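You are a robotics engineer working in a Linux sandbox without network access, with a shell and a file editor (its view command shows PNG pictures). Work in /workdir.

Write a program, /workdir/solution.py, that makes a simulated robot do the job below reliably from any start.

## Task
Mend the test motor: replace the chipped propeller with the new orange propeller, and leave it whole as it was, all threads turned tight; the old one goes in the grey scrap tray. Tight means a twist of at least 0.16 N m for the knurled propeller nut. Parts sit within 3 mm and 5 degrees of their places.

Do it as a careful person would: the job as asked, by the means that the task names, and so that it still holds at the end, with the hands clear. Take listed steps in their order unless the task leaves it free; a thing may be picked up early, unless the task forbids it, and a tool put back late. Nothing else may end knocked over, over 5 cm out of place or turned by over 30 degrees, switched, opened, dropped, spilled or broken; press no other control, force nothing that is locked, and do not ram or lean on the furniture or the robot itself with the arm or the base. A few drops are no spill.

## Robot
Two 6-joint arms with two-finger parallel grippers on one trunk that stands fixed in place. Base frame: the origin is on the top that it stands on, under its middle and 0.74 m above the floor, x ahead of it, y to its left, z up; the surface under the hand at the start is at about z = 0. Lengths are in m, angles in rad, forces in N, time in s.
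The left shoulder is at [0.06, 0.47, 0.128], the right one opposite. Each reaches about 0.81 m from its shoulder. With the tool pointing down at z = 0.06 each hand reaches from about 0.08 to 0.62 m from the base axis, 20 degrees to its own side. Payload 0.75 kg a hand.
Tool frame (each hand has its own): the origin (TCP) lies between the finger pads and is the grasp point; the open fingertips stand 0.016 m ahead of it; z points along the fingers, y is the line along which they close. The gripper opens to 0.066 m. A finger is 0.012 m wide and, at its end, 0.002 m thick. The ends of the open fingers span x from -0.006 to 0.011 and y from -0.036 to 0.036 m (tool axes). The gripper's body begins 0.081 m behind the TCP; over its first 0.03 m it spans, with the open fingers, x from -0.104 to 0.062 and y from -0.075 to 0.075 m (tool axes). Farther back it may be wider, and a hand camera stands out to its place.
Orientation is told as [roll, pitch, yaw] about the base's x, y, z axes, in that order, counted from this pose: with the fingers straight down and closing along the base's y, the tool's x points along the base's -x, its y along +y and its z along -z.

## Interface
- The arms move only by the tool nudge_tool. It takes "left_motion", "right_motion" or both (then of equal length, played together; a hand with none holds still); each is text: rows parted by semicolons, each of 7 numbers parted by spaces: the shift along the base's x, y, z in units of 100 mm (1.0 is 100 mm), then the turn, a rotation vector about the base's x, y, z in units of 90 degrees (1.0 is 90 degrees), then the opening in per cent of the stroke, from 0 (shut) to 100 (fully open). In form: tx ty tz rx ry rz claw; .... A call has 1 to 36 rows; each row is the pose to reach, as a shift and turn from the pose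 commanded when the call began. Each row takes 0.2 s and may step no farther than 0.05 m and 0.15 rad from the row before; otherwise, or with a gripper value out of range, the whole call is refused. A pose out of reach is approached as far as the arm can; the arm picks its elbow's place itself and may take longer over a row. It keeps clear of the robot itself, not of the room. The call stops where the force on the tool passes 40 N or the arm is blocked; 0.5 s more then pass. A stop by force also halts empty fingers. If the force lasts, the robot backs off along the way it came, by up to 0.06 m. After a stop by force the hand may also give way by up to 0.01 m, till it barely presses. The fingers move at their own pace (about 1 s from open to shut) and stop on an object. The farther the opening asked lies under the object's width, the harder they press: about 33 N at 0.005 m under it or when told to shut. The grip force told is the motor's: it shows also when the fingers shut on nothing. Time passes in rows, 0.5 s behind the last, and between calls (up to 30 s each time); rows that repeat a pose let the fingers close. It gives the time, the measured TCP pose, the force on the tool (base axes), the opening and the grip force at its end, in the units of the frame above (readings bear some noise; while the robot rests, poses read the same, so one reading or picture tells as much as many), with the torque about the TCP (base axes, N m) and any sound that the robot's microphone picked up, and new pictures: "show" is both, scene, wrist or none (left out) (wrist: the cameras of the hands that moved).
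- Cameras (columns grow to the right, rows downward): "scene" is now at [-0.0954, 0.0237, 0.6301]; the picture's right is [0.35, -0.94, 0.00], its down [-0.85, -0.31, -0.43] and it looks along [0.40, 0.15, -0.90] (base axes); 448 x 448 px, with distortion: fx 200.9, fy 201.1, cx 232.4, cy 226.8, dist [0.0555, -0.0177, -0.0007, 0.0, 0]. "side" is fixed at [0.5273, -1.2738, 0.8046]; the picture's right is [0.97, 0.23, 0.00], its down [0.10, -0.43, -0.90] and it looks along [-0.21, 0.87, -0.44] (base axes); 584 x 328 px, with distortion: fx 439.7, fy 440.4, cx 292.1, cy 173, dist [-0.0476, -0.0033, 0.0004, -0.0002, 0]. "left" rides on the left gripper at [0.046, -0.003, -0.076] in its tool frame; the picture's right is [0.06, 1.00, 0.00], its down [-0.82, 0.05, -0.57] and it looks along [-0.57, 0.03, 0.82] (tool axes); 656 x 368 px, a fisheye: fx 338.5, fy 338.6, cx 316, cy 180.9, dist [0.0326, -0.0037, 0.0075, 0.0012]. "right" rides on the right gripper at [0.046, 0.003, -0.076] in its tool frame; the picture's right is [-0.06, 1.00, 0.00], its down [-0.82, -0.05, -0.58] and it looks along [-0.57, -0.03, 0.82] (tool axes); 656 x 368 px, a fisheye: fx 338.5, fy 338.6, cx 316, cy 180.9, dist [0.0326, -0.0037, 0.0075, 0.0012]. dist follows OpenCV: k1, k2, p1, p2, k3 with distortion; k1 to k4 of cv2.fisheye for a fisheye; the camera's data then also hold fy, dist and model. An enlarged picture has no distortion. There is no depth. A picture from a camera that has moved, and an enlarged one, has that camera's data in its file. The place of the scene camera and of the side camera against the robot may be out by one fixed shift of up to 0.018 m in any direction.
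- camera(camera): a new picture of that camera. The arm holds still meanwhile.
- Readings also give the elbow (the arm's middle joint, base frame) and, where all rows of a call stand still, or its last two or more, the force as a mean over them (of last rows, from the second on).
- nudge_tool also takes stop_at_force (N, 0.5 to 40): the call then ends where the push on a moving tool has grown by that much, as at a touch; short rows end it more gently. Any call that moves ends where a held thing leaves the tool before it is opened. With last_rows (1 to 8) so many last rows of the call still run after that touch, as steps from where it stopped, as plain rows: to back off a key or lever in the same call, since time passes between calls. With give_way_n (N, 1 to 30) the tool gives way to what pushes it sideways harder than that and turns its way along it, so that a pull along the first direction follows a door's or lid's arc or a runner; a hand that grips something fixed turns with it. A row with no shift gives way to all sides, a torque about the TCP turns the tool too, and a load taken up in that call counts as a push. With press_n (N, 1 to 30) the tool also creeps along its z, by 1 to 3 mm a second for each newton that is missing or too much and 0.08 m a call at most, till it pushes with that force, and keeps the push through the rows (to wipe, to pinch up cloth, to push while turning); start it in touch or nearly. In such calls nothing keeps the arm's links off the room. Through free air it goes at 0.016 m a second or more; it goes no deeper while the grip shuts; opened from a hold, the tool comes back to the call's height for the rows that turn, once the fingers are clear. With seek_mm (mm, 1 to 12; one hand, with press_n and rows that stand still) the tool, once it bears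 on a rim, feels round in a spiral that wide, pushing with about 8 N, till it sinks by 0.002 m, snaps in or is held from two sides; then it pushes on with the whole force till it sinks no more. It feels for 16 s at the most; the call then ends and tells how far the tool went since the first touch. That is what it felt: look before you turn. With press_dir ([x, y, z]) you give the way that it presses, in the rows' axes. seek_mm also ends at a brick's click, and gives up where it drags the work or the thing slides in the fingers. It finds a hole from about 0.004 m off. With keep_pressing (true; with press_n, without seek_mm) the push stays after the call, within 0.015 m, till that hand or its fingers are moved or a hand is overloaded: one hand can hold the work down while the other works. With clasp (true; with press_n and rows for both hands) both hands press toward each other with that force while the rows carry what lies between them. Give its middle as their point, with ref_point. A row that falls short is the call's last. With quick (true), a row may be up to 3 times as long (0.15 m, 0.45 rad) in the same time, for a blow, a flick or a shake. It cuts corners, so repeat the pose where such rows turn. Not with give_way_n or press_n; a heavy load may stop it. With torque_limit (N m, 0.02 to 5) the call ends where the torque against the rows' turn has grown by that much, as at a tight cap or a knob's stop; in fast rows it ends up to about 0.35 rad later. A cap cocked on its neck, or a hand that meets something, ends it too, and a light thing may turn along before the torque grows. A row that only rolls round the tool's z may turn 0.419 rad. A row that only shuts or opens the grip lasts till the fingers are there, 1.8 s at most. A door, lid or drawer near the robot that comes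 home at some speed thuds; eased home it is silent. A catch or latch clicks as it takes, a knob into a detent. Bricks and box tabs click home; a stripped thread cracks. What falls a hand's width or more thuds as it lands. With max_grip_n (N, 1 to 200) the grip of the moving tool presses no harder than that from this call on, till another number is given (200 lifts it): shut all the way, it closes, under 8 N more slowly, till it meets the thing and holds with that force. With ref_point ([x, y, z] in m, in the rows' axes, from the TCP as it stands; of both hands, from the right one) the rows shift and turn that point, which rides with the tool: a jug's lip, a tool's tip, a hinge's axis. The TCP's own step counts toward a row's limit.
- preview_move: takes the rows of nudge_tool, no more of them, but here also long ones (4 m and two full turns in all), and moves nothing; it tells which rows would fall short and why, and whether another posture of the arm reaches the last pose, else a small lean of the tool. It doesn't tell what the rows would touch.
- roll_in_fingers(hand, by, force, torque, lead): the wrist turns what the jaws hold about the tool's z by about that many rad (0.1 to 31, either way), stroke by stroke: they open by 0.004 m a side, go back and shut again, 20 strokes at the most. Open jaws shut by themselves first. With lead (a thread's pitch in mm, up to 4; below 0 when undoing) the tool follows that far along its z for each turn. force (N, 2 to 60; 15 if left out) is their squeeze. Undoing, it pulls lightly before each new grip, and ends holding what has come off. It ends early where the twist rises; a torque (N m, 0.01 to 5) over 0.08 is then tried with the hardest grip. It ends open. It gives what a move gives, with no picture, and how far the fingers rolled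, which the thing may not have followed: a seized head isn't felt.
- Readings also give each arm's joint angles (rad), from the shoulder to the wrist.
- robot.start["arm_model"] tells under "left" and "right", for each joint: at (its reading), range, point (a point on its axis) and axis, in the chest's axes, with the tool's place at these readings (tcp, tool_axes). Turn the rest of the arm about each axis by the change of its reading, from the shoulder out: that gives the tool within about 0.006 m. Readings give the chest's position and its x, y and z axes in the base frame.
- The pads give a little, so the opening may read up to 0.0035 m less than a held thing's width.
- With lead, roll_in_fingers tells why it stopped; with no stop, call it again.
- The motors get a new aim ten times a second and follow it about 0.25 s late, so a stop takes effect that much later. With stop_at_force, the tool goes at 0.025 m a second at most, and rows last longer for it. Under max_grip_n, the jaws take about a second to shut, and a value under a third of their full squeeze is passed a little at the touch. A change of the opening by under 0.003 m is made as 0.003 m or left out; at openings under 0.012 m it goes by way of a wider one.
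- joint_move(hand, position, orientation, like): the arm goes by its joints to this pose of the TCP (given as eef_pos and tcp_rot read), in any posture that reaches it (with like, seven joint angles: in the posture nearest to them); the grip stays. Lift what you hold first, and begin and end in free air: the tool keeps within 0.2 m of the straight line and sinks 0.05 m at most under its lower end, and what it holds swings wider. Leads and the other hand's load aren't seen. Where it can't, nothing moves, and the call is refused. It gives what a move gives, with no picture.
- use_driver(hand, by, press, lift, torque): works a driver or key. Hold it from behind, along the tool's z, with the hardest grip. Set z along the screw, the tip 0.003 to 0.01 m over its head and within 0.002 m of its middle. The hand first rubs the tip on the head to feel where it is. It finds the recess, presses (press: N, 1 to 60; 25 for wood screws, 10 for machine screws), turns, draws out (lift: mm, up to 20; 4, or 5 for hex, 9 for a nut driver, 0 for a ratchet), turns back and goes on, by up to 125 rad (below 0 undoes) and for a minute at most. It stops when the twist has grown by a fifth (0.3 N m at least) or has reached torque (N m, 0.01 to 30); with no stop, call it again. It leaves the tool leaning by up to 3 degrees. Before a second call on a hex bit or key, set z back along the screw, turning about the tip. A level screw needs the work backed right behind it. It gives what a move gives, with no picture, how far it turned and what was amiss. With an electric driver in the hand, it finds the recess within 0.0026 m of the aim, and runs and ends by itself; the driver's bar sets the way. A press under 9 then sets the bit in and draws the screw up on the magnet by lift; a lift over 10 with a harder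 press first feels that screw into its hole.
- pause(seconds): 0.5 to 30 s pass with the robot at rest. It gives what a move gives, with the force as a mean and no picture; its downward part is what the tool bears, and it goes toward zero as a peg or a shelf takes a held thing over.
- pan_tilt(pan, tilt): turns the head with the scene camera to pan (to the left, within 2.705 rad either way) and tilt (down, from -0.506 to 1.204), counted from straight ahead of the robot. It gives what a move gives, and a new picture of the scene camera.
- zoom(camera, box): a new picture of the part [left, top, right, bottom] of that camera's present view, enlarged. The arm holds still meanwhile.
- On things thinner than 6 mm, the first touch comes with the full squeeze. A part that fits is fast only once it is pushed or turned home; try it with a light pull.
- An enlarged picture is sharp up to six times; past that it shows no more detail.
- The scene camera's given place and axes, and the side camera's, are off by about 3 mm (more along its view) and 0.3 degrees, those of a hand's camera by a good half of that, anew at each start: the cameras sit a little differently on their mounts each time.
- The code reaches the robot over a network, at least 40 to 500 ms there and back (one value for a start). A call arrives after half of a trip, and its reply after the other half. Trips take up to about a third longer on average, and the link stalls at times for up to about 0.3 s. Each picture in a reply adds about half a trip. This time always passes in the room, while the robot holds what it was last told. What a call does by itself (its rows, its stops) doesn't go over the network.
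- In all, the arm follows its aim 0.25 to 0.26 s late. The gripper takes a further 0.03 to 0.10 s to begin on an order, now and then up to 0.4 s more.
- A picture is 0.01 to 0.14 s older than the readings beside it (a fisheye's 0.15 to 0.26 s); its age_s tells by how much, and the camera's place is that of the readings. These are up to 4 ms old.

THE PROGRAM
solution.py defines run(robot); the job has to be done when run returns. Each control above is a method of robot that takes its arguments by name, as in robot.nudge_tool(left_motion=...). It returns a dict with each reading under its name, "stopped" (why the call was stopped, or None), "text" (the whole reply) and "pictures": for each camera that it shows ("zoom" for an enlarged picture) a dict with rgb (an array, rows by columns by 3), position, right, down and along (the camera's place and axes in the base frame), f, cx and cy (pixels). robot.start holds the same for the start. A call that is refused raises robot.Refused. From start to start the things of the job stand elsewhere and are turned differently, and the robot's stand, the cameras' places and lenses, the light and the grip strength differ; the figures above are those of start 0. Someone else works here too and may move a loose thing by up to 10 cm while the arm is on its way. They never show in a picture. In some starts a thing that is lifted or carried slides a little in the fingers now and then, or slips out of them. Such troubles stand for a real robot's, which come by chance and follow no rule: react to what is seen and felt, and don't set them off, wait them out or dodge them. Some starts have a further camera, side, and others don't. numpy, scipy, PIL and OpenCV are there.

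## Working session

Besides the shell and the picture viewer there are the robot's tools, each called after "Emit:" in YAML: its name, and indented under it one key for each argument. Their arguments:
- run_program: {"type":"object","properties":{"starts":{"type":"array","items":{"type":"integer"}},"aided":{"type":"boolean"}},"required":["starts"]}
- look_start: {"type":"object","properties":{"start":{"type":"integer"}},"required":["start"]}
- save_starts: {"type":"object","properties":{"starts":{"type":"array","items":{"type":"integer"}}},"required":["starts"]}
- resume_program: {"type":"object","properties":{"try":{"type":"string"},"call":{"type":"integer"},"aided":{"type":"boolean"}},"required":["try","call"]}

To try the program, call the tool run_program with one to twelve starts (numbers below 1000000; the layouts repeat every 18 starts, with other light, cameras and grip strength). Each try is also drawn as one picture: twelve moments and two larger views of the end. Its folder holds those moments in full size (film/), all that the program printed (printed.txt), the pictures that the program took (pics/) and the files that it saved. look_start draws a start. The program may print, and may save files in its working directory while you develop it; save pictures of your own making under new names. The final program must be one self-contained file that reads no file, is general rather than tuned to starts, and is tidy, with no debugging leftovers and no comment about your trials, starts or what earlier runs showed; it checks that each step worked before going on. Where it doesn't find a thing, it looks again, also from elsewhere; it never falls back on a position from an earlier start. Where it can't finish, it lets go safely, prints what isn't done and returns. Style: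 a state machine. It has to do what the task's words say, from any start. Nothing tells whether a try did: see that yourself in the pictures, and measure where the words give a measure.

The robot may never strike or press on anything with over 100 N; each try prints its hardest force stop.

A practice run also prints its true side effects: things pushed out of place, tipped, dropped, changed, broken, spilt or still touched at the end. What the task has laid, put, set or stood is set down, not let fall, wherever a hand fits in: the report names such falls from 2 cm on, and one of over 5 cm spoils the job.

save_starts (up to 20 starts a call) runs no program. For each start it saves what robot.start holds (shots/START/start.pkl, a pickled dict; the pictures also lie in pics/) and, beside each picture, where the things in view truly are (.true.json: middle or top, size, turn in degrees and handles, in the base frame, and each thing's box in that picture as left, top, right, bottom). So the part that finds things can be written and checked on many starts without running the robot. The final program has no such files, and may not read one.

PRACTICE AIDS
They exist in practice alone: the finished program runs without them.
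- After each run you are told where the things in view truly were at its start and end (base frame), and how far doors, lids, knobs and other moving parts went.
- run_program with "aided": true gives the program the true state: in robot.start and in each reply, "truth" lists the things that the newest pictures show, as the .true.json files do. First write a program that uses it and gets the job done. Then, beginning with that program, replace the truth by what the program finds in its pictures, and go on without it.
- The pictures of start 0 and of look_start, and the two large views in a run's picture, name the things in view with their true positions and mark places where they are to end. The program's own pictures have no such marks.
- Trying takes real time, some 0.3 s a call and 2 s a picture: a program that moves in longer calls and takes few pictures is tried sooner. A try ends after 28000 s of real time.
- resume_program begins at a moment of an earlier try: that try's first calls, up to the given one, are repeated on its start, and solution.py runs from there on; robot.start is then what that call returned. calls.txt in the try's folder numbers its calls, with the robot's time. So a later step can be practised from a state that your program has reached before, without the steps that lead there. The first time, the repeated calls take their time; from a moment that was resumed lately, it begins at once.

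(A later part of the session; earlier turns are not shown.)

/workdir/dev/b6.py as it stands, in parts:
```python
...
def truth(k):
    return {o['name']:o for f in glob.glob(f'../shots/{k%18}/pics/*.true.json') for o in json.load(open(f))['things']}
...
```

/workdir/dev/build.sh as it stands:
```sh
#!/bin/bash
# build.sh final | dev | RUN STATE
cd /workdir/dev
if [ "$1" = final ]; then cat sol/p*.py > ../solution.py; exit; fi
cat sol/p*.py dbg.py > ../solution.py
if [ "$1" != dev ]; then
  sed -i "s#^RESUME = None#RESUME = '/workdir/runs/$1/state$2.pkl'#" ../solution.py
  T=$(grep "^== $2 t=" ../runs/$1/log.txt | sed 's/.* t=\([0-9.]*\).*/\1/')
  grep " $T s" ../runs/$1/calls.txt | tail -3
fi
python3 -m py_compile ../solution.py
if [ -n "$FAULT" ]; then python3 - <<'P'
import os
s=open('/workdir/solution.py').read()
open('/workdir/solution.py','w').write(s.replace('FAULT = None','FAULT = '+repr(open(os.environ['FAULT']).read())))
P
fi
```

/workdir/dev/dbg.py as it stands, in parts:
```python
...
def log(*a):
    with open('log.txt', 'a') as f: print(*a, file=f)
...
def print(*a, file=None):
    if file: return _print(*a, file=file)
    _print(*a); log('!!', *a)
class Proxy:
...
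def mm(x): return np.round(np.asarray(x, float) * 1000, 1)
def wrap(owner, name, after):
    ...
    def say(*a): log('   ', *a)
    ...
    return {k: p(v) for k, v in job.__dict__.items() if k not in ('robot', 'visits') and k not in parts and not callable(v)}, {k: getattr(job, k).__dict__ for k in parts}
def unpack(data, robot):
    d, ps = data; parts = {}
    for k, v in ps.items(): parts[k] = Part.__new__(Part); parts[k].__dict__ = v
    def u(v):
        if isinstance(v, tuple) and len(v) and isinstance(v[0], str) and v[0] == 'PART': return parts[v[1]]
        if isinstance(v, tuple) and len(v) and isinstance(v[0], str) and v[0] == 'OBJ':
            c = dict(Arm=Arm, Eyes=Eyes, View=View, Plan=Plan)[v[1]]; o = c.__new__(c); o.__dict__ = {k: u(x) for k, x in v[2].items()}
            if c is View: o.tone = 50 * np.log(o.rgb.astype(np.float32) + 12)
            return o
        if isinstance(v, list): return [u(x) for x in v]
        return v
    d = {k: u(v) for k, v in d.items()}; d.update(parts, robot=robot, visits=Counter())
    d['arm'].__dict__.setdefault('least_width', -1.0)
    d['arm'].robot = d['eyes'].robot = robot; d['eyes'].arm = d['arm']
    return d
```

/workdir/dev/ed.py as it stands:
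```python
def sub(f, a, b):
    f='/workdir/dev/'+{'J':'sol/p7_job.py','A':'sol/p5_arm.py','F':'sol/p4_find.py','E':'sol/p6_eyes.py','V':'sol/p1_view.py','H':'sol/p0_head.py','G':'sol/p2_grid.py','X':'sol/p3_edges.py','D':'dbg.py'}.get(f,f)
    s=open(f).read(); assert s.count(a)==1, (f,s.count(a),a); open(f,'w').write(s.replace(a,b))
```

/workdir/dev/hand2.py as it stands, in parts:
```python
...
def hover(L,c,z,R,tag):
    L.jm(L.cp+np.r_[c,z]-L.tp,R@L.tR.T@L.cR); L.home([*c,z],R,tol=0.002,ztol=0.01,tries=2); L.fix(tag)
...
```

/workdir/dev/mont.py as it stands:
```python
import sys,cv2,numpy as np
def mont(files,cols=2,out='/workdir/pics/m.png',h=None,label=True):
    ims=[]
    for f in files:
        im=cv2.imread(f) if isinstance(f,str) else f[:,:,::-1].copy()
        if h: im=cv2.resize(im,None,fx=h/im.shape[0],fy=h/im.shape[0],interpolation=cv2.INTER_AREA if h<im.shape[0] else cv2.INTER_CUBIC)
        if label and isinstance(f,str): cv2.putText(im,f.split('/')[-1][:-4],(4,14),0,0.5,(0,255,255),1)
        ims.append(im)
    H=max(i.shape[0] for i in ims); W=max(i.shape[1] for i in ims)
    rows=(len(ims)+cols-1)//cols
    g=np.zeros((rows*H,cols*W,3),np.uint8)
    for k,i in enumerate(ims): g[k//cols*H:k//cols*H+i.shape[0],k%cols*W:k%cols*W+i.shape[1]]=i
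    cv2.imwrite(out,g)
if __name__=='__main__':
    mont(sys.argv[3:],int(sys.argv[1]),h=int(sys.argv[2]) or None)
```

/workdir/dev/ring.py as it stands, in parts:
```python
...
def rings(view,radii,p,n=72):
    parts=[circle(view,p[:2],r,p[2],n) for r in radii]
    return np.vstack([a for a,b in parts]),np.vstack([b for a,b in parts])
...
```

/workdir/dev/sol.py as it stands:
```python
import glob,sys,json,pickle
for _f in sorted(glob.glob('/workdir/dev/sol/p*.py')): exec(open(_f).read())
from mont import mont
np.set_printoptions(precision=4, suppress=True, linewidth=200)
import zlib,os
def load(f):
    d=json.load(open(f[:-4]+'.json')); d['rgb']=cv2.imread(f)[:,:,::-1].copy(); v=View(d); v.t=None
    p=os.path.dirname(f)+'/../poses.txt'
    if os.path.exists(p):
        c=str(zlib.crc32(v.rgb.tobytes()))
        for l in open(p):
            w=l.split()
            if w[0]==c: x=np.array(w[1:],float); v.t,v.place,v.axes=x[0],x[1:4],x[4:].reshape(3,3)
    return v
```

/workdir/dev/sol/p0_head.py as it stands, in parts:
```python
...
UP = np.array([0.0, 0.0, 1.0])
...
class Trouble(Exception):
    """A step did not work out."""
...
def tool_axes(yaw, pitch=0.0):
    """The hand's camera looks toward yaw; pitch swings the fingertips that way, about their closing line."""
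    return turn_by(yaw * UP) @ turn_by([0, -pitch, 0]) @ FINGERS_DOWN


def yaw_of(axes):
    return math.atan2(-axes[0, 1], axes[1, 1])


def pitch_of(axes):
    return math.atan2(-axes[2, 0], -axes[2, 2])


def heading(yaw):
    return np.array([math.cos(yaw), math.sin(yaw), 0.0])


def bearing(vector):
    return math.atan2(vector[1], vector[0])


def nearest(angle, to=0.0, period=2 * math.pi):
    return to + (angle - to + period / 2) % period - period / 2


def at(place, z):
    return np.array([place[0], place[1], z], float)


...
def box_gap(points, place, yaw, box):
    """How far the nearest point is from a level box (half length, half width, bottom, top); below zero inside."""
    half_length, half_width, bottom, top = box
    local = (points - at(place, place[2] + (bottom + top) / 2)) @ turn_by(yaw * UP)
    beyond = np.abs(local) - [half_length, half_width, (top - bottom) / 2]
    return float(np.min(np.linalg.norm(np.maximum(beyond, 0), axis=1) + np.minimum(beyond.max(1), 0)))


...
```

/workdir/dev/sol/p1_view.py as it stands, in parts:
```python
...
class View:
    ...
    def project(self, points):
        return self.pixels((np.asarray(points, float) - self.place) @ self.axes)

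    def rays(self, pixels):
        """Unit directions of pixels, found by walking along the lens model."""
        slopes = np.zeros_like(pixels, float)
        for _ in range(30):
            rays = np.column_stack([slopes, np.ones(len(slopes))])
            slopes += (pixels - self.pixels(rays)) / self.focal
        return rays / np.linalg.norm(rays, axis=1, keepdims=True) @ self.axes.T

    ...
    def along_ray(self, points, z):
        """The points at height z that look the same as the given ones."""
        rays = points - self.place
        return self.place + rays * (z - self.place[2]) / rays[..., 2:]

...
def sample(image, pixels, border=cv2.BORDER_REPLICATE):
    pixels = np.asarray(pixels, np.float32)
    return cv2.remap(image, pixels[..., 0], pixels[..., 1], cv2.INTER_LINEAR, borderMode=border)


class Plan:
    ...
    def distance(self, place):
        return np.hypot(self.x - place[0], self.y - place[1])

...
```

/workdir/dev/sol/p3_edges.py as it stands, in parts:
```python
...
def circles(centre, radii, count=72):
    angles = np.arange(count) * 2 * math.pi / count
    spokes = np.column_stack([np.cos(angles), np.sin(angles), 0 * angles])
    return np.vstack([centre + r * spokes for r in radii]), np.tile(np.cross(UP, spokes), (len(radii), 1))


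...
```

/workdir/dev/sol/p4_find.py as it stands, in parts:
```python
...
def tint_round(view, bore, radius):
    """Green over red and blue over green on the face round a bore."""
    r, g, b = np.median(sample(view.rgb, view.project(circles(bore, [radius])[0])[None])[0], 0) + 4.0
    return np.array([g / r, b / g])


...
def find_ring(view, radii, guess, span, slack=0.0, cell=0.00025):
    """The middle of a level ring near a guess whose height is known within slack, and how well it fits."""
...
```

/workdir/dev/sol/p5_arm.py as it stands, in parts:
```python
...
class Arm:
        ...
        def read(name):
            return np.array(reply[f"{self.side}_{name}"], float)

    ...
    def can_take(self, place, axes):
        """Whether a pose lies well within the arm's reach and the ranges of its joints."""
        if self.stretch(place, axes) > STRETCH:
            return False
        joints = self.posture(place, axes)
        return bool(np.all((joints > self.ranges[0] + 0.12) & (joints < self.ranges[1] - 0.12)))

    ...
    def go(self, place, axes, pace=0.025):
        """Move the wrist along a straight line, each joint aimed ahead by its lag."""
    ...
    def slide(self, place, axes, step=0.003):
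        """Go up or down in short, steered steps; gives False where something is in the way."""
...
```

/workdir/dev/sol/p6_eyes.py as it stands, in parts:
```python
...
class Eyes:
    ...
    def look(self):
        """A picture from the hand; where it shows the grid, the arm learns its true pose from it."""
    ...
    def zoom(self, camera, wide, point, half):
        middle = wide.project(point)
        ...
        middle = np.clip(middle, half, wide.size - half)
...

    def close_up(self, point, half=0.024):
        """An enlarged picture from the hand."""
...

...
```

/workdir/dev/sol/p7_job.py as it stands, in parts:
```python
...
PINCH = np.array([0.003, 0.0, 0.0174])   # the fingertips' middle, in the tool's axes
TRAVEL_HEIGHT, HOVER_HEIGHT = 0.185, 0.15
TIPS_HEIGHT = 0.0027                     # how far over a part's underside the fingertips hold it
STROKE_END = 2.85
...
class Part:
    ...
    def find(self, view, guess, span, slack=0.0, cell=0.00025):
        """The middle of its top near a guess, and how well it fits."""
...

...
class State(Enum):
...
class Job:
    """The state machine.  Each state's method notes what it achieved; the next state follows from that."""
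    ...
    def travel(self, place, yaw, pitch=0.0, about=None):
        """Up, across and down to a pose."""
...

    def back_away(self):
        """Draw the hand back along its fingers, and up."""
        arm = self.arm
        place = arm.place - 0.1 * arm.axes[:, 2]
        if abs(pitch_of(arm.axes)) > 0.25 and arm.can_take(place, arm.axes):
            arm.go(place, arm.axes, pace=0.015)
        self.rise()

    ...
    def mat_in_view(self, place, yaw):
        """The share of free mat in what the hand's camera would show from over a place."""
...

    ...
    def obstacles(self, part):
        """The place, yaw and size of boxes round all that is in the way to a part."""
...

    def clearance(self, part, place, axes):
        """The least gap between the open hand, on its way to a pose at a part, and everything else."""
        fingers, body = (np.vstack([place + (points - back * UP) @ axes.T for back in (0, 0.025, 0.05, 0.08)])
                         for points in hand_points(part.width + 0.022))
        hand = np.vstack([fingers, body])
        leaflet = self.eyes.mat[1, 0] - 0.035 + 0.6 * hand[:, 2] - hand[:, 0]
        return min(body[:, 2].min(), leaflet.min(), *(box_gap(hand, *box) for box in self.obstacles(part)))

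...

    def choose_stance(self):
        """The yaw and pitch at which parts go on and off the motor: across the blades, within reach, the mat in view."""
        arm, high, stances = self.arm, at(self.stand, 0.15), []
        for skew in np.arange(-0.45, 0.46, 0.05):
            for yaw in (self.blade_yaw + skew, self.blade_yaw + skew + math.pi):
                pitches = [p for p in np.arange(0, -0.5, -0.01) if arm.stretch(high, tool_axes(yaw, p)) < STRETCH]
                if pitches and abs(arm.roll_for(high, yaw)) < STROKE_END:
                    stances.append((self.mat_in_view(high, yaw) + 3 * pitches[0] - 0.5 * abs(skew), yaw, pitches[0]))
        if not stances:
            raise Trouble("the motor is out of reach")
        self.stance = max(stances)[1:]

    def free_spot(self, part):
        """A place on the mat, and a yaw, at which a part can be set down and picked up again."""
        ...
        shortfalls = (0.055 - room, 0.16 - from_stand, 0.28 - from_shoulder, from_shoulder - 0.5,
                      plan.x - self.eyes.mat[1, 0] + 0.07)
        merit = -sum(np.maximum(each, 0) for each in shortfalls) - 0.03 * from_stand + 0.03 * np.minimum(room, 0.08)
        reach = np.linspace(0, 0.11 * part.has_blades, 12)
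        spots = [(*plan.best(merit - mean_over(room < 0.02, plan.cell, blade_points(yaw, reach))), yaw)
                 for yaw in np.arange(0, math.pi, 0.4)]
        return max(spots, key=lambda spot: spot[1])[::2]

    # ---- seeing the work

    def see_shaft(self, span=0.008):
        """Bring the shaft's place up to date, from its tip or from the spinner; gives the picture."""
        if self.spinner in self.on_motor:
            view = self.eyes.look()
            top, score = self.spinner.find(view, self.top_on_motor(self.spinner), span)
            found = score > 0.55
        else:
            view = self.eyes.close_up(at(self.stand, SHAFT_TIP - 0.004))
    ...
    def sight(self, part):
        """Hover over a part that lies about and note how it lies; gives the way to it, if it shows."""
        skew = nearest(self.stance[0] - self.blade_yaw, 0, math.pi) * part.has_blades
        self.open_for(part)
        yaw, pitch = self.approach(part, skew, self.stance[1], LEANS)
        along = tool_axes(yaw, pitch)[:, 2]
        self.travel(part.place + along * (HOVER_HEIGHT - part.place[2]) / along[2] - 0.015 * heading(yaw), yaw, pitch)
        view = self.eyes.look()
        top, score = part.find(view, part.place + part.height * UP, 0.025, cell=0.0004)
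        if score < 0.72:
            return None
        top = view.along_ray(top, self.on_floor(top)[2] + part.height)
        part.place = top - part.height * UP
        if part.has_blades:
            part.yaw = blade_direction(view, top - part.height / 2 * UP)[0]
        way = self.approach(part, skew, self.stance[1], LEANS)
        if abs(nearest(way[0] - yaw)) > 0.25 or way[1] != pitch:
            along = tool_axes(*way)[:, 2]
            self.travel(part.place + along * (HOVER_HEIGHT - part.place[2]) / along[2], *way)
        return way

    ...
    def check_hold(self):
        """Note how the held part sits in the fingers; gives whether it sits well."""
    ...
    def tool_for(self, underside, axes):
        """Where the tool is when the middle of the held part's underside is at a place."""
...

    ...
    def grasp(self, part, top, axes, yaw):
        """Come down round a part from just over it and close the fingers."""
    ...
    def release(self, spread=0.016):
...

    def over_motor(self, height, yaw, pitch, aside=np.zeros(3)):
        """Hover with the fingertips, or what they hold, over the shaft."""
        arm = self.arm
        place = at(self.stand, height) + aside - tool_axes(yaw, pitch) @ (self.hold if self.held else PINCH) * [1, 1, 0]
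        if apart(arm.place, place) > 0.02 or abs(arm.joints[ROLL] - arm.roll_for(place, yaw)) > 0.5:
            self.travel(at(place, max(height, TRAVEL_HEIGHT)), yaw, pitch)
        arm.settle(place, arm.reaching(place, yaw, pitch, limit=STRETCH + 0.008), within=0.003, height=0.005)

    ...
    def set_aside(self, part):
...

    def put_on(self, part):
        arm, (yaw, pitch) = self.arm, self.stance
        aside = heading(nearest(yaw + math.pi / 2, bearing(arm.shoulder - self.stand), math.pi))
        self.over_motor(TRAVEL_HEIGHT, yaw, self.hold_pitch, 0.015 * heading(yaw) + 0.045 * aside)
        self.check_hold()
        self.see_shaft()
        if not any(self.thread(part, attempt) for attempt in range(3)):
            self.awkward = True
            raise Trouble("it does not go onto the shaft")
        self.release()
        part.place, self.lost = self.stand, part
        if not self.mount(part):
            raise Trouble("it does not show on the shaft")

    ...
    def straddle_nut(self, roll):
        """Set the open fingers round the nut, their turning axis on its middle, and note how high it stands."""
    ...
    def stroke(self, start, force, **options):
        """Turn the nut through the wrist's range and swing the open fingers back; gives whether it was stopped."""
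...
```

View /workdir/pics/m.png

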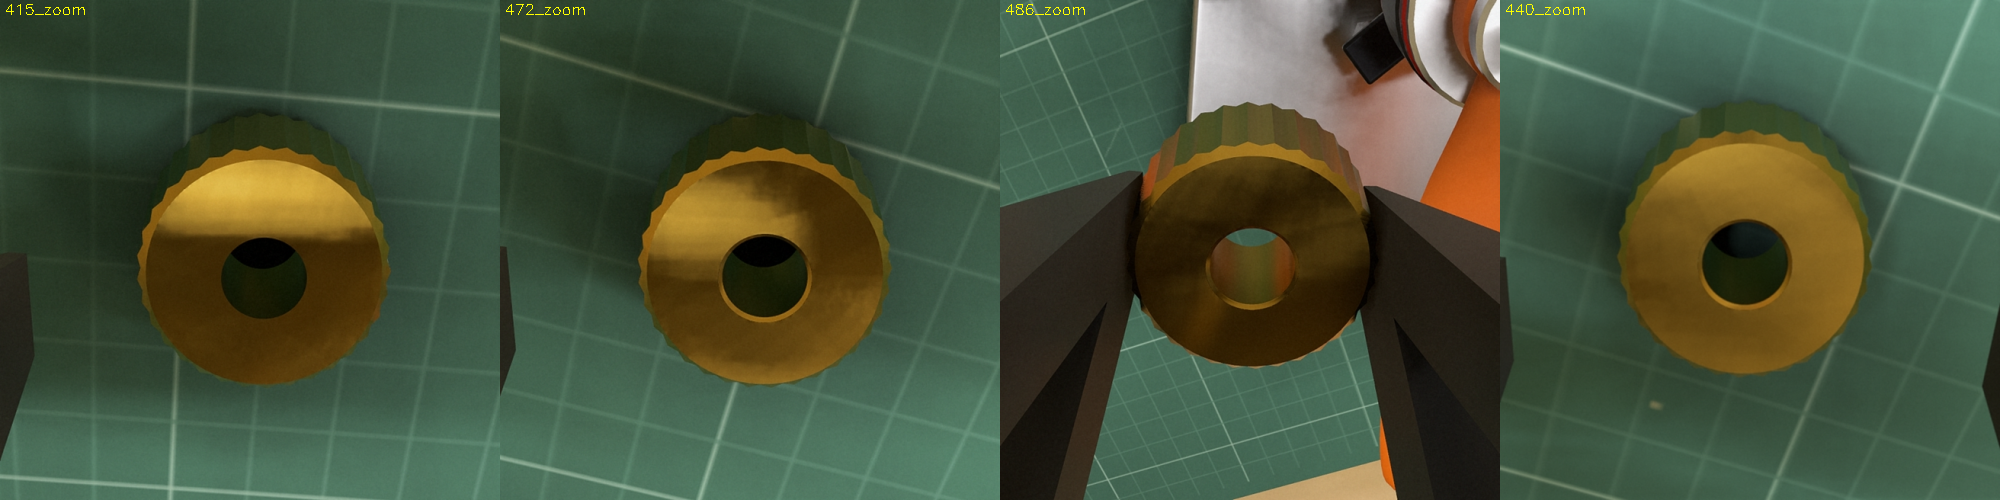

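```bash
cd /workdir/dev; cat > t_sink.py <<'E'
exec(open('/workdir/dev/sol.py').read())
from multiprocessing import Pool
RINGS=(0.0043,0.012)
def countersink(view, top, bore=0.0043):
    steps=np.arange(-0.0006,0.0022,0.00005)
    spokes=circles(np.zeros(3),[1.0])[0]
    prof=sample(cv2.GaussianBlur(view.tone,(0,0),0.8), view.project(top+spokes[:,None]*(bore+steps)[None,:,None]))
    rise=(prof[:,4:]-prof[:,:-4]).mean(2)[:, :20]
    k=np.abs(rise).argmax(1)+2
    i=np.arange(len(k))
    a,b,c=(prof[i,k+j] for j in (6,17,28))
    return np.linalg.norm(a-b,axis=1), np.linalg.norm(b-c,axis=1), prof, k
def one(f):
    d=json.load(open(f[:-4]+'.json'))
    if d['position'][2]>0.145: return None
    v=load(f)
    g=v.along_ray(v.place+v.rays(np.array([v.size/2.]))[0],0.014)
    top,s=find_ring(v,RINGS,g,0.006,0.0 if v.t else 0.008)
    t=tint_round(v,top,0.007)
    if s<0.75 or t[1]>0.62 or t[0]<0.55: return None
    x,y,prof,k=countersink(v,top)
    return f,s,np.median(x),np.median(y),np.median(x-y),top
if __name__=='__main__':
    fs=[f for r in sys.argv[1:] for f in glob.glob(f'/workdir/runs/{r}*/pics/*zoom.png')]
    res=[r for r in Pool(8).map(one,fs) if r]
    pickle.dump(res,open('sink.pkl','wb'))
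    for r in sorted(res,key=lambda r:-r[4])[:30]: print(r[0][14:],np.round(r[1:5],2))
    print(len(res))
E
nproc; time python3 t_sink.py 041 042 043 047 048 049
```

```text
2
049_start205/pics/472_zoom.png [ 0.93 29.95  3.02 27.66]
048_start123/pics/515_zoom.png [ 0.96 19.78  2.44 18.31]
048_start123/pics/440_zoom.png [ 0.93 14.84  1.74 13.48]
049_start200/pics/312_zoom.png [0.89 3.64 1.29 1.88]
043_start120/pics/401_zoom.png [0.9  4.56 2.8  1.17]
043_start121/pics/423_zoom.png [0.95 2.05 1.22 0.96]
049_start205/pics/415_zoom.png [0.94 4.27 4.37 0.76]
049_start204/pics/428_zoom.png [0.94 2.72 2.41 0.69]
047_start123/pics/433_zoom.png [0.96 2.87 2.58 0.69]
043_start111/pics/426_zoom.png [0.94 3.1  2.55 0.69]
042_start103/pics/411_zoom.png [0.94 1.97 1.38 0.53]
049_start203/pics/447_zoom.png [0.93 2.24 1.65 0.47]
043_start114/pics/392_zoom.png [0.85 1.58 1.11 0.47]
043_start119/pics/394_zoom.png [0.94 1.55 1.02 0.46]
043_start115/pics/422_zoom.png [0.94 3.23 3.28 0.45]
049_start201/pics/402_zoom.png [0.97 2.63 2.11 0.42]
042_start9/pics/424_zoom.png [0.98 1.58 0.74 0.41]
042_start104/pics/400_zoom.png [0.92 2.24 2.12 0.38]
049_start208/pics/413_zoom.png [0.94 3.25 2.76 0.37]
042_start107/pics/434_zoom.png [0.94 4.19 3.51 0.34]
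049_start209/pics/399_zoom.png [0.95 1.57 0.85 0.34]
042_start102/pics/402_zoom.png [0.96 1.52 1.24 0.31]
043_start116/pics/405_zoom.png [0.9  2.64 2.37 0.3 ]
049_start206/pics/396_zoom.png [0.93 4.4  5.61 0.29]
042_start101/pics/414_zoom.png [0.93 2.76 2.5  0.24]
042_start110/pics/432_zoom.png [0.97 1.87 1.43 0.22]
049_start207/pics/464_zoom.png [0.97 1.51 1.36 0.16]
042_start109/pics/401_zoom.png [0.94 1.72 1.61 0.11]
043_start114/pics/420_zoom.png [0.87 1.05 1.2  0.1 ]
049_start210/pics/411_zoom.png [0.95 1.19 1.24 0.09]
46
real	0m8.509s
user	0m15.072s
sys	0m1.044s
```

```bash
cd /workdir/dev; python3 - <<'E'
from ed import sub
sub('F','''def spinner_outline(view, top):''','''def countersink(view, middle, bore):
    """How clearly a narrow band of another tone shows round a bore."""
    step = 0.00005
    spokes = circles(np.zeros(3), [1.0])[0][:, None] * (bore + step * np.arange(-12, 44))[:, None]
    tones = sample(cv2.GaussianBlur(view.tone, (0, 0), 0.8), view.project(middle + spokes))
    edge = np.abs((tones[:, 4:24] - tones[:, :20]).mean(2)).argmax(1) + 2
    band, face, farther = (tones[np.arange(len(edge)), edge + k] for k in (6, 17, 28))
    return float(np.median(np.linalg.norm(band - face, axis=1) - np.linalg.norm(face - farther, axis=1)))


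def spinner_outline(view, top):''')
sub('J','''TIPS_HEIGHT = 0.0027                     # how far over a part's underside the fingertips hold it
''','')
sub('J','''PATIENCE = 10 ''','''TIPPING = (-0.66, 0.87)                  # the hand's pitches between which it tips the nut by a quarter turn
PATIENCE = 10 ''')
sub('J','''@dataclass(eq=False)''','''def pinching(underside, axes):
    """The tool's place at which the fingertips hold a part, their corners just clear of what it lies on."""
    return underside + max(0.0027, 0.001 + 0.006 * abs(axes[2, 0])) * UP - axes @ PINCH


@dataclass(eq=False)''')
sub('J','''    PICK_UP = auto()
''','''    PICK_UP = auto()
    TURN_OVER = auto()
''')
sub('J','''        self.surveyed = self.awkward = self.scrapped = self.crooked = self.snapped = self.inspected = False
''','''        self.surveyed = self.scrapped = self.snapped = self.inspected = False
        self.awkward = self.crooked = self.nut_upside_down = False
''')
sub('J','''        stripping = self.old in self.on_motor or self.crooked
''','''        stripping = self.old in self.on_motor or self.crooked or (self.nut_upside_down and self.nut in self.on_motor)
''')
sub('J','''        if self.held:
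            return (State.SET_ASIDE if''','''        if self.held is self.nut and self.nut_upside_down:
            return State.TURN_OVER, self.nut
        if self.held:
            return (State.SET_ASIDE if''')
sub('J','''        """The least gap between the open hand, on its way to a pose at a part, and everything else."""
''','''        """The least gaps of the open hand, on its way to a pose at a part: to the things about, and to the
        slope behind the mat along which the leaflet may lean."""
''')
sub('J','''        return min(body[:, 2].min(), leaflet.min(), *(box_gap(hand, *box) for box in self.obstacles(part)))

    def approach(self, part, skew, pitch, leans=(0.0,)):
        """The yaw and pitch at a part on the table: within reach, the hand clear of everything, the mat in view."""
        ways = []
        for yaw in part.yaw + skew + np.arange(0, 2 * math.pi, math.pi if part.has_blades else 0.2):
            for lean in leans:
                axes = tool_axes(yaw, pitch + lean)
                place = part.place + TIPS_HEIGHT * UP - axes @ PINCH
                gap = self.clearance(part, place, axes)
                merit = self.mat_in_view(part.place, yaw) + 150 * min(gap - 0.006, 0) + 20 * min(gap - 0.02, 0)
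                merit -= 0.5 * (lean != 0) + abs(lean) + sum(2 * math.cos(yaw - balked) ** 2 for balked in part.balked)
                ways.append((merit, gap, yaw, pitch + lean, place, axes))
        for _, gap, yaw, pitch, place, axes in sorted(ways, key=lambda way: -way[0]):
            if gap > -0.005 and self.arm.can_take(place, axes):
                return yaw, pitch
''','''        return min(body[:, 2].min(), *(box_gap(hand, *box) for box in self.obstacles(part))), leaflet.min()

    def approach(self, part, skew, pitch, leans=(0.0,), later=()):
        """The yaw and pitch at a part on the table: within reach, the hand clear of everything, the mat in view.

        That yaw also leaves room for the later pitches.
        """
        ways = []
        for yaw in part.yaw + skew + np.arange(0, 2 * math.pi, math.pi if part.has_blades else 0.2):
            for lean in leans:
                turns = [tool_axes(yaw, each) for each in (pitch + lean, *later)]
                poses = [(pinching(part.place, axes), axes) for axes in turns]
                gap, behind = np.min([self.clearance(part, *pose) for pose in poses], 0)
                merit = self.mat_in_view(part.place, yaw) + 150 * min(gap - 0.006, 0) + 20 * min(gap - 0.02, 0)
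                merit += 40 * min(behind - 0.015, 0) - 0.5 * (lean != 0) - abs(lean)
                merit -= sum(2 * math.cos(yaw - balked) ** 2 for balked in part.balked)
                if (min(gap, behind) > 0.01) if later else (gap > -0.005):
                    ways.append((merit, yaw, pitch + lean, poses))
        for _, yaw, pitch, poses in sorted(ways, key=lambda way: -way[0]):
            if all(self.arm.can_take(*pose) for pose in poses):
                return yaw, pitch
''')
sub('J','''        place = top + UP * (TIPS_HEIGHT - part.height) - axes @ PINCH
''','''        place = pinching(top - UP * part.height, axes)
''')
sub('J','''    def set_aside(self, part):
        arm = self.arm
        part.place, part.yaw = self.free_spot(part)
        spot = part.place
        try:
            yaw, pitch = self.approach(part, self.hold_skew * part.has_blades, self.hold_pitch)
''','''    def set_aside(self, part):
        self.lay_down(part)
        self.rise()

    def lay_down(self, part, later=()):
        """Set the held part on a free spot of the mat, where the hand has room for the later pitches, and let go."""
        arm = self.arm
        part.place, part.yaw = self.free_spot(part)
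        spot = part.place
        try:
            yaw, pitch = self.approach(part, self.hold_skew * part.has_blades, self.hold_pitch, later=later)
''')
sub('J','''        part.place = at(arm.place + arm.axes @ self.hold, 0)
        self.release()
        self.rise()

''','''        part.place = at(arm.place + arm.axes @ self.hold, 0)
        self.release()

    def swing(self, tips, yaw, pitch):
        """Bring the fingertips to a place and pitch the hand about them."""
        for between in np.linspace(pitch_of(self.arm.axes), pitch, 11):
            axes = tool_axes(yaw, between)
            self.arm.go(tips - axes @ PINCH, axes)

    def turn_over(self, nut):
        """Tip the nut onto its rim and on to its other face; the fingers stay round it, so it cannot roll away."""
        arm, (back, forth) = self.arm, TIPPING
        self.lay_down(nut, TIPPING)
        spot, yaw, heights = nut.place, yaw_of(arm.axes), (nut.height / 2, nut.width / 2)
        for before, after in (heights, heights[::-1]):
            self.swing(at(spot, before + 0.005), yaw, back)
            self.eyes.look()
            self.grasp(nut, at(spot, before + nut.height / 2), tool_axes(yaw, back), yaw)
            self.swing(at(spot, 0.024), yaw, forth)
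            arm.slide(at(spot, after - 0.006) - tool_axes(yaw, forth) @ PINCH, tool_axes(yaw, forth), step=0.002)
            self.release(0.012)
            nut.place = spot
        self.nut_upside_down = False
        self.back_away()

''')
sub('J','''            if score > 0.65:
                self.grasp(part, top, axes, part.yaw)
''','''            if score > 0.65:
                if part is self.nut:
                    self.nut_upside_down = countersink(close, top, part.rings[0]) > 6
                self.grasp(part, top, axes, part.yaw)
''')
sub('J','''            self.straddle_nut(STROKE_END)
            stopped = self.stroke(STROKE_END, 15,''','''            self.straddle_nut(STROKE_END)
            if self.nut_state == "free" and self.nut_rise < 0.002:
                self.nut_upside_down = True
                raise Trouble("it has not caught the thread")
            stopped = self.stroke(STROKE_END, 15,''')
sub('D',"    d['arm'].__dict__.setdefault('least_width', -1.0)\n","    d['arm'].__dict__.setdefault('least_width', -1.0); d.setdefault('nut_upside_down', False)\n")
sub('D',"    wrap(G, 'likeness'","    wrap(G, 'countersink', lambda r, *a: say('sink', round(r, 1)))\n    def swung(r, j, tips, *a):\n        P.camera(camera='scene'); o = P.truth.get('knurled propeller nut'); say('swing', P.t, 'tips', mm(j.arm.place + j.arm.axes @ PINCH), 'aim', mm(tips), 'pitch', round(math.degrees(pitch_of(j.arm.axes))), 'F', j.arm.force, 'NU', o and (o['t'], mm(o['centre']), o['tilt']))\n    wrap(Job, 'swing', swung)\n    wrap(G, 'likeness'")
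sub('D',"wrap(Job, 'approach', lambda r, j, p, *a: say","wrap(Job, 'approach', lambda r, j, p, *a, **k: say")
E
cat > t_tip2.py <<'E'
exec(open('/workdir/dev/sol.py').read())
src=open('/workdir/dev/dbg.py').read(); exec(src[src.index('def unpack'):])
import time
for d in sorted(glob.glob('/workdir/runs/04[123]_start*')):
    ls=[l.split() for l in open(d+'/log.txt') if l.startswith('== ') and ' PUT_ON nut' in l]
    if not ls: continue
    j=Job.__new__(Job); j.__dict__=unpack(pickle.load(open(f'{d}/state{ls[0][1]}.pkl','rb')),None)
    p=j.nut; out=[]
    for k in range(10):
        p.place,p.yaw=j.free_spot(p)
        try: y,_=j.approach(p,0,j.hold_pitch,later=TIPPING); out.append(f'{np.round(p.place[:2],2)} yaw {math.degrees(nearest(y)):.0f} rel {math.degrees(nearest(y-bearing(p.place-j.arm.shoulder))):.0f}'); break
        except Trouble: j.plan.room=np.minimum(j.plan.room,j.plan.distance(p.place)+0.015); out.append('x')
    print(d[14:],np.round(j.stand[:2],2),' '.join(out))
E
python3 t_tip2.py
```

```text
041_start15 [0.4  0.09] x x x x x x x x x x
041_start17 [0.28 0.25] x x x x [0.37 0.42] yaw 0 rel 9
041_start8 [0.39 0.07] x x x [0.35 0.29] yaw 11 rel 44
042_start100 [0.36 0.11] x x x x x x x x x x
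042_start101 [0.36 0.16] x x x x x x x x x x
042_start102 [0.39 0.14] x x x x x x x x x x
042_start103 [0.34 0.13] x x x x x x x x x x
042_start104 [0.43 0.07] x x x x [0.36 0.31] yaw -5 rel 24
042_start105 [0.35 0.09] x x x x x x x x x x
042_start106 [0.36 0.08] x x x x x x x x x x
042_start107 [0.28 0.25] x x x x [0.37 0.42] yaw 0 rel 10
042_start109 [0.29 0.12] x x x x x x x x x x
042_start110 [0.39 0.1 ] x x x x x [0.32 0.3 ] yaw 0 rel 33
042_start9 [0.46 0.04] x x x x [0.3  0.16] yaw 80 rel 132
043_start111 [0.27 0.15] x x x x x x x x x x
043_start112 [0.45 0.08] x x x x x x x [0.32 0.27] yaw 11 rel 49
043_start113 [0.35 0.04] x x x x x x x [0.25 0.28] yaw -5 rel 40
043_start114 [0.31 0.05] x [0.3  0.29] yaw -28 rel 9
043_start115 [0.33 0.14] x x x x x x x x x x
043_start116 [0.39 0.07] x x x [0.34 0.29] yaw 11 rel 44
043_start117 [0.46 0.04] x x x [0.31 0.16] yaw 80 rel 131
043_start118 [0.36 0.11] x x x x x x x x x x
043_start119 [0.36 0.16] x x x x x x x x x x
043_start120 [0.39 0.14] x x x x x x x x x x
043_start121 [0.34 0.12] x x x x x x x x x x
043_start122 [0.43 0.07] x x x [0.34 0.3 ] yaw -5 rel 26
```

```bash
cd /workdir/dev; cat > t_tip3.py <<'E'
exec(open('/workdir/dev/sol.py').read())
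src=open('/workdir/dev/dbg.py').read(); exec(src[src.index('def unpack'):])
import time
from multiprocessing import Pool
def one(d):
    ls=[l.split() for l in open(d+'/log.txt') if l.startswith('== ') and ' PUT_ON nut' in l]
    if not ls: return
    j=Job.__new__(Job); j.__dict__=unpack(pickle.load(open(f'{d}/state{ls[0][1]}.pkl','rb')),None)
    p=j.nut; plan=j.plan; t=time.time(); res=[]
    free=((plan.room>0.03)&(plan.distance(j.arm.shoulder)>0.24)&(plan.distance(j.arm.shoulder)<0.55))[::9,::9]
    for x,y in zip(plan.x[::9,::9][free],plan.y[::9,::9][free]):
        p.place=np.array([x,y,0])
        for yaw in np.arange(0,2*math.pi,math.pi/8):
            poses=[(pinching(p.place,a),a) for a in (tool_axes(yaw,q) for q in (TIPPING[0],j.hold_pitch,TIPPING[1]))]
            g,b=np.min([j.clearance(p,*q) for q in poses],0)
            if min(g,b)>0.008: res.append((x,y,yaw,g,b,all(j.arm.can_take(*q) for q in poses)))
    res=np.array(res).reshape(-1,6); ok=res[res[:,5]>0]
    return f"{d[14:]} stand {np.round(j.stand[:2],2)} sp {np.round(j.spinner.place[:2],2)} mat {np.round(j.eyes.mat.ravel(),2)} cells {free.sum()} clear {len(res)} ok {len(ok)} yaws {sorted(set(np.round(np.degrees(nearest(ok[:,2]))).astype(int).tolist()))} t {time.time()-t:.0f}"
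if __name__=='__main__':
  for r in Pool(2).map(one,sorted(glob.glob('/workdir/runs/04[23]_start*'))[:18]):
    if r: print(r)
E
python3 t_tip3.py
```

```text
042_start100 stand [0.36 0.11] sp [0.24 0.23] mat [ 0.18 -0.18  0.52  0.37] cells 40 clear 0 ok 0 yaws [] t 3
042_start101 stand [0.36 0.16] sp [0.37 0.4 ] mat [ 0.23 -0.08  0.57  0.47] cells 37 clear 0 ok 0 yaws [] t 3
042_start102 stand [0.39 0.14] sp [0.32 0.28] mat [ 0.22 -0.18  0.57  0.37] cells 43 clear 0 ok 0 yaws [] t 3
042_start103 stand [0.34 0.13] sp [0.48 0.21] mat [ 0.22 -0.18  0.57  0.37] cells 27 clear 0 ok 0 yaws [] t 2
042_start104 stand [0.43 0.07] sp [0.29 0.14] mat [ 0.22 -0.18  0.57  0.37] cells 56 clear 45 ok 40 yaws [-180, -157, -135, -45, -23, 0, 22, 45, 67] t 4
042_start105 stand [0.35 0.09] sp [0.24 0.22] mat [ 0.18 -0.18  0.52  0.37] cells 44 clear 0 ok 0 yaws [] t 3
042_start106 stand [0.36 0.08] sp [0.29 0.22] mat [ 0.22 -0.18  0.57  0.37] cells 32 clear 2 ok 2 yaws [-45, 135] t 3
042_start107 stand [0.28 0.25] sp [0.38 0.13] mat [ 0.22 -0.08  0.57  0.47] cells 44 clear 7 ok 1 yaws [0] t 3
042_start109 stand [0.29 0.12] sp [0.45 0.13] mat [ 0.22 -0.18  0.57  0.37] cells 36 clear 4 ok 4 yaws [-180, -157, 0, 22] t 3
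042_start110 stand [0.39 0.1 ] sp [0.25 0.03] mat [ 0.17 -0.13  0.52  0.42] cells 68 clear 97 ok 80 yaws [-180, -157, -135, -113, -90, -45, -23, 0, 22, 45, 67, 90] t 6
042_start9 stand [0.46 0.04] sp [0.42 0.2 ] mat [ 0.23 -0.18  0.57  0.37] cells 85 clear 146 ok 141 yaws [-180, -157, -135, -113, -90, -67, 0, 22, 45, 67, 90] t 7
043_start111 stand [0.27 0.15] sp [0.43 0.11] mat [ 0.18 -0.18  0.52  0.37] cells 36 clear 0 ok 0 yaws [] t 3
043_start112 stand [0.45 0.08] sp [0.31 0.16] mat [ 0.22 -0.18  0.57  0.37] cells 62 clear 46 ok 46 yaws [-180, -157, -135, 0, 22, 45] t 5
043_start113 stand [0.35 0.04] sp [0.21 0.11] mat [ 0.12 -0.18  0.47  0.37] cells 73 clear 45 ok 44 yaws [-180, -157, -135, -113, -23, 0, 22, 45, 67] t 6
043_start114 stand [0.31 0.05] sp [0.46 0.15] mat [ 0.22 -0.18  0.57  0.37] cells 47 clear 81 ok 70 yaws [-180, -157, -135, -113, -45, -23, 0, 22, 45, 67] t 4
043_start115 stand [0.33 0.14] sp [0.36 0.35] mat [ 0.17 -0.13  0.52  0.42] cells 42 clear 0 ok 0 yaws [] t 3
043_start116 stand [0.39 0.07] sp [0.49 0.19] mat [ 0.22 -0.18  0.57  0.37] cells 54 clear 53 ok 47 yaws [-180, -157, -135, -113, -23, 0, 22, 45, 67] t 5
```

```bash
cd /workdir/dev; cat > t_tip3.py <<'E'
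exec(open('/workdir/dev/sol.py').read())
src=open('/workdir/dev/dbg.py').read(); exec(src[src.index('def unpack'):])
import time
from multiprocessing import Pool
V={'A':[(0,-0.44),(0,0.2),(0,0.92)],'D':[(math.pi,-0.66),(0,0.87),(0,0)],'D2':[(math.pi,-0.66),(0,0.75),(0,-0.1)]}
def one(d):
    ls=[l.split() for l in open(d+'/log.txt') if l.startswith('== ') and ' PUT_ON nut' in l]
    if not ls: return
    j=Job.__new__(Job); j.__dict__=unpack(pickle.load(open(f'{d}/state{ls[0][1]}.pkl','rb')),None)
    p=j.nut; plan=j.plan; t=time.time(); out=''
    free=((plan.room>0.02)&(plan.distance(j.arm.shoulder)>0.24)&(plan.distance(j.arm.shoulder)<0.55))[::9,::9]
    for k,v in V.items():
      res=[]
      for x,y in zip(plan.x[::9,::9][free],plan.y[::9,::9][free]):
        p.place=np.array([x,y,0])
        for yaw in np.arange(0,2*math.pi,math.pi/8):
            poses=[(pinching(p.place,a),a) for a in (tool_axes(yaw+w,q) for w,q in v)]
            if all(min(j.clearance(p,*q))>0.007 for q in poses): res.append(all(j.arm.can_take(*q) for q in poses))
      out+=f' {k}: {sum(res)}/{len(res)}'
    return f"{d[14:]} stand {np.round(j.stand[:2],2)} sp {np.round(j.spinner.place[:2],2)} cells {free.sum()} {out}"
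if __name__=='__main__':
  for r in Pool(2).map(one,sorted(glob.glob('/workdir/runs/04[23]_start*'))[:20]):
    if r: print(r)
E
python3 t_tip3.py
```

```text
042_start100 stand [0.36 0.11] sp [0.24 0.23] cells 65  A: 6/8 D: 69/83 D2: 33/37
042_start101 stand [0.36 0.16] sp [0.37 0.4 ] cells 55  A: 3/6 D: 27/36 D2: 15/18
042_start102 stand [0.39 0.14] sp [0.32 0.28] cells 59  A: 0/1 D: 40/47 D2: 8/10
042_start103 stand [0.34 0.13] sp [0.48 0.21] cells 52  A: 11/13 D: 57/64 D2: 30/34
042_start104 stand [0.43 0.07] sp [0.29 0.14] cells 77  A: 129/146 D: 225/247 D2: 207/221
042_start105 stand [0.35 0.09] sp [0.24 0.22] cells 67  A: 17/27 D: 96/112 D2: 54/66
042_start106 stand [0.36 0.08] sp [0.29 0.22] cells 54  A: 17/20 D: 72/82 D2: 59/66
042_start107 stand [0.28 0.25] sp [0.38 0.13] cells 67  A: 0/12 D: 75/95 D2: 28/35
042_start109 stand [0.29 0.12] sp [0.45 0.13] cells 58  A: 18/19 D: 75/82 D2: 41/41
042_start110 stand [0.39 0.1 ] sp [0.25 0.03] cells 88  A: 114/140 D: 263/314 D2: 215/241
042_start9 stand [0.46 0.04] sp [0.42 0.2 ] cells 104  A: 228/252 D: 452/484 D2: 414/434
043_start111 stand [0.27 0.15] sp [0.43 0.11] cells 54  A: 0/0 D: 26/29 D2: 9/9
043_start112 stand [0.45 0.08] sp [0.31 0.16] cells 77  A: 110/122 D: 260/290 D2: 209/221
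043_start113 stand [0.35 0.04] sp [0.21 0.11] cells 92  A: 87/99 D: 228/247 D2: 176/187
043_start114 stand [0.31 0.05] sp [0.46 0.15] cells 64  A: 143/167 D: 267/305 D2: 236/259
043_start115 stand [0.33 0.14] sp [0.36 0.35] cells 60  A: 5/8 D: 23/33 D2: 19/24
043_start116 stand [0.39 0.07] sp [0.49 0.19] cells 73  A: 100/118 D: 251/286 D2: 191/208
043_start117 stand [0.46 0.04] sp [0.44 0.2 ] cells 104  A: 245/275 D: 483/523 D2: 434/459
043_start118 stand [0.36 0.11] sp [0.24 0.22] cells 63  A: 4/6 D: 56/67 D2: 22/24
```

```bash
cd /workdir/dev; python3 - <<'E'
from ed import sub
s=open('sol/p7_job.py').read()
a=s.index('    def approach(self'); b=s.index('    def choose_stance')
sub('J',s[a:b],'''    def approach(self, part, skew, pitch, leans=(0.0,)):
        """The yaw and pitch at a part on the table: within reach, the hand clear of everything, the mat in view."""
        ways = []
        for yaw in part.yaw + skew + np.arange(0, 2 * math.pi, math.pi if part.has_blades else 0.2):
            for lean in leans:
                axes = tool_axes(yaw, pitch + lean)
                gap, behind = self.clearance(part, axes)
                merit = self.mat_in_view(part.place, yaw) + 150 * min(gap - 0.006, 0) + 20 * min(gap - 0.02, 0)
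                merit += 40 * min(behind - 0.015, 0) - 0.5 * (lean != 0) - abs(lean)
                merit -= sum(2 * math.cos(yaw - balked) ** 2 for balked in part.balked)
                ways.append((merit, gap, yaw, pitch + lean, axes))
        for _, gap, yaw, pitch, axes in sorted(ways, key=lambda way: -way[0]):
            if gap > -0.005 and self.arm.can_take(pinching(part.place, axes), axes):
                return yaw, pitch
        raise Trouble("the hand cannot get at that place")

''')
sub('J','''    def clearance(self, part, place, axes):
        """The least gaps of the open hand, on its way to a pose at a part: to the things about, and to the
        slope behind the mat along which the leaflet may lean."""
''','''    def clearance(self, part, axes):
        """The open hand's least gaps on its way to a part: to the things about, and to where the leaflet may lean."""
        place = pinching(part.place, axes)
''')
sub('J','''    # ---- seeing the work
''','''    def tipping_spot(self, nut):
        """A place on the mat, and a yaw, at which the hand has room to tip the nut over."""
        plan, ways = self.plan, []
        free = (plan.room > 0.02) & (plan.distance(self.arm.shoulder) > 0.26)
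        for x, y, room in np.dstack([plan.x, plan.y, plan.room])[::9, ::9][free[::9, ::9]]:
            nut.place = at([x, y], 0)
            for yaw in np.arange(0, 2 * math.pi, math.pi / 8):
                turns = tool_axes(yaw, TIP_FORTH), tool_axes(yaw + math.pi, TIP_BACK), tool_axes(yaw)
                if all(min(self.clearance(nut, axes)) > 0.008 for axes in turns):
                    ways.append((self.mat_in_view(nut.place, yaw) + 20 * min(room, 0.05), nut.place, yaw, turns))
        for _, place, yaw, turns in sorted(ways, key=lambda way: -way[0]):
            if all(self.arm.can_take(pinching(place, axes), axes) for axes in turns):
                return place, yaw
        raise Trouble("there is no room to turn it over")

    # ---- seeing the work
''')
sub('J','''TIPPING = (-0.66, 0.87)                  # the hand's pitches between which it tips the nut by a quarter turn
''','''TIP_BACK, TIP_FORTH = -0.66, 0.87        # how far the hand can pitch with its fingertips on the table
''')
sub('J','''        along = tool_axes(yaw, pitch)[:, 2]
        self.travel(part.place + along * (HOVER_HEIGHT - part.place[2]) / along[2] - 0.015 * heading(yaw), yaw, pitch)
''','''        self.hover(part, yaw, pitch, 0.015)
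''')
sub('J','''            along = tool_axes(*way)[:, 2]
            self.travel(part.place + along * (HOVER_HEIGHT - part.place[2]) / along[2], *way)
''','''            self.hover(part, *way)
''')
sub('J','''    def back_away(self):''','''    def hover(self, part, yaw, pitch, short=0.0):
        """Stand off from a part that lies about, the fingers pointing at it or somewhat short of it."""
        along = tool_axes(yaw, pitch)[:, 2]
        self.travel(part.place + along * (HOVER_HEIGHT - part.place[2]) / along[2] - short * heading(yaw), yaw, pitch)

    def back_away(self):''')
s=open('sol/p7_job.py').read()
a=s.index('    def set_aside(self'); b=s.index('    def put_on(self')
sub('J',s[a:b],'''    def set_aside(self, part):
        part.place, part.yaw = self.free_spot(part)
        self.lay_down(part)

    def pick_up(self, part):
        way = self.sight(part)
        if way is None:
            self.lost = part
            raise Trouble("it is not where it was")
        self.lift(part, *way)

    def turn_over(self, nut):
        """Tip the nut onto its rim, take it anew from above, and tip it on to its other face."""
        arm = self.arm
        spot, yaw = nut.place, _ = self.tipping_spot(nut)
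        self.lay_down(nut)
        self.hover(nut, yaw + math.pi, TIP_BACK)
        self.eyes.look()
        self.lift(nut, yaw + math.pi, TIP_BACK)
        self.travel(at(spot, 0.06), yaw, TIP_FORTH)
        self.tip_down(spot, yaw, nut.width / 2)
        self.swing(at(spot, nut.width / 2 + 0.004), yaw, 0.0)
        self.eyes.look()
        self.grasp(nut, at(spot, (nut.width + nut.height) / 2), tool_axes(yaw), yaw)
        self.tip_down(spot, yaw, nut.width / 2)
        nut.place, self.nut_upside_down = spot, False
        self.back_away()

''')
sub('J','''    def over_motor(self''','''    def lift(self, part, yaw, pitch):
        """Take up a part over which the hand hovers, after a close look at it."""
        axes, top = tool_axes(yaw, pitch), part.place + part.height * UP
        self.arm.go(top + UP * 0.014 - axes @ PINCH, axes, pace=0.015)
        view = self.eyes.look()
        close = self.eyes.close_up(top) if part.rings else view
        top, score = part.find(close, top, 0.008, 0.0 if self.eyes.fixed else 0.004)
        if score < 0.65:
            self.lost = part
            self.back_away()
            raise Trouble("it is not where it was")
        if part is self.nut:
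            self.nut_upside_down = countersink(close, top, part.rings[0]) > 6
        self.grasp(part, top, axes, part.yaw)
        self.back_away()

    def lay_down(self, part):
        """Set the held part down at the place meant for it; if that fails, the place counts as taken."""
        arm, spot = self.arm, part.place
        try:
            yaw, pitch = self.approach(part, self.hold_skew * part.has_blades, self.hold_pitch)
            axes = tool_axes(yaw, pitch)
            self.travel(self.tool_for(at(spot, 0.075), axes), yaw, pitch)
            self.eyes.look()
            arm.go(self.tool_for(at(spot, 0.025), axes), axes, pace=0.015)
            self.check_hold()
            arm.slide(self.tool_for(at(spot, 0.006), axes), axes, step=0.008)
            arm.slide(self.tool_for(at(spot, 0.0005), axes), axes)
            if arm.place[2] > self.tool_for(at(spot, 0.0065), axes)[2]:
                raise Trouble("something is in the way")
        except Trouble:
            self.plan.room = np.minimum(self.plan.room, self.plan.distance(spot) + 0.015)
            raise
        part.place = at(arm.place + arm.axes @ self.hold, 0)
        self.release()
        self.rise()

    def swing(self, tips, yaw, pitch):
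        """Bring the fingertips to a place and pitch the hand about them."""
        start = pitch_of(self.arm.axes)
        for between in np.linspace(start, pitch, 1 + round(abs(pitch - start) / 0.12)):
            axes = tool_axes(yaw, between)
            self.arm.go(tips - axes @ PINCH, axes, pace=0.015)

    def tip_down(self, spot, yaw, height):
        """With the hand pitched forth, lower what it holds till it touches the mat, and ease the fingers off it."""
        axes = tool_axes(yaw, TIP_FORTH)
        self.swing(at(spot, height + 0.012), yaw, TIP_FORTH)
        self.arm.slide(at(spot, height - 0.007) - axes @ PINCH, axes, step=0.002)
        self.release(0.012)

    def over_motor(self''')
sub('J','''        spot, yaw = nut.place, _ = self.tipping_spot(nut)
        self.lay_down(nut)
''','''        spot, yaw = self.tipping_spot(nut)
        nut.place = spot
        self.lay_down(nut)
''')
sub('J','''        arm = self.arm
        spot, yaw = self.tipping_spot(nut)''','''        spot, yaw = self.tipping_spot(nut)''')
sub('D',"    wrap(Job, 'swing', swung)\n","    wrap(Job, 'swing', swung); wrap(Job, 'tip_down', swung); wrap(Job, 'tipping_spot', lambda r, *a: say('tipspot', mm(r[0]), round(math.degrees(r[1]))))\n")
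E
cat > f_stop.py <<'E'
def put_on(part): raise SystemExit
job.put_on = put_on
E
FAULT=/workdir/dev/f_stop.py ./build.sh 048_start123 9
```

```text
377 602.9 s pause
```

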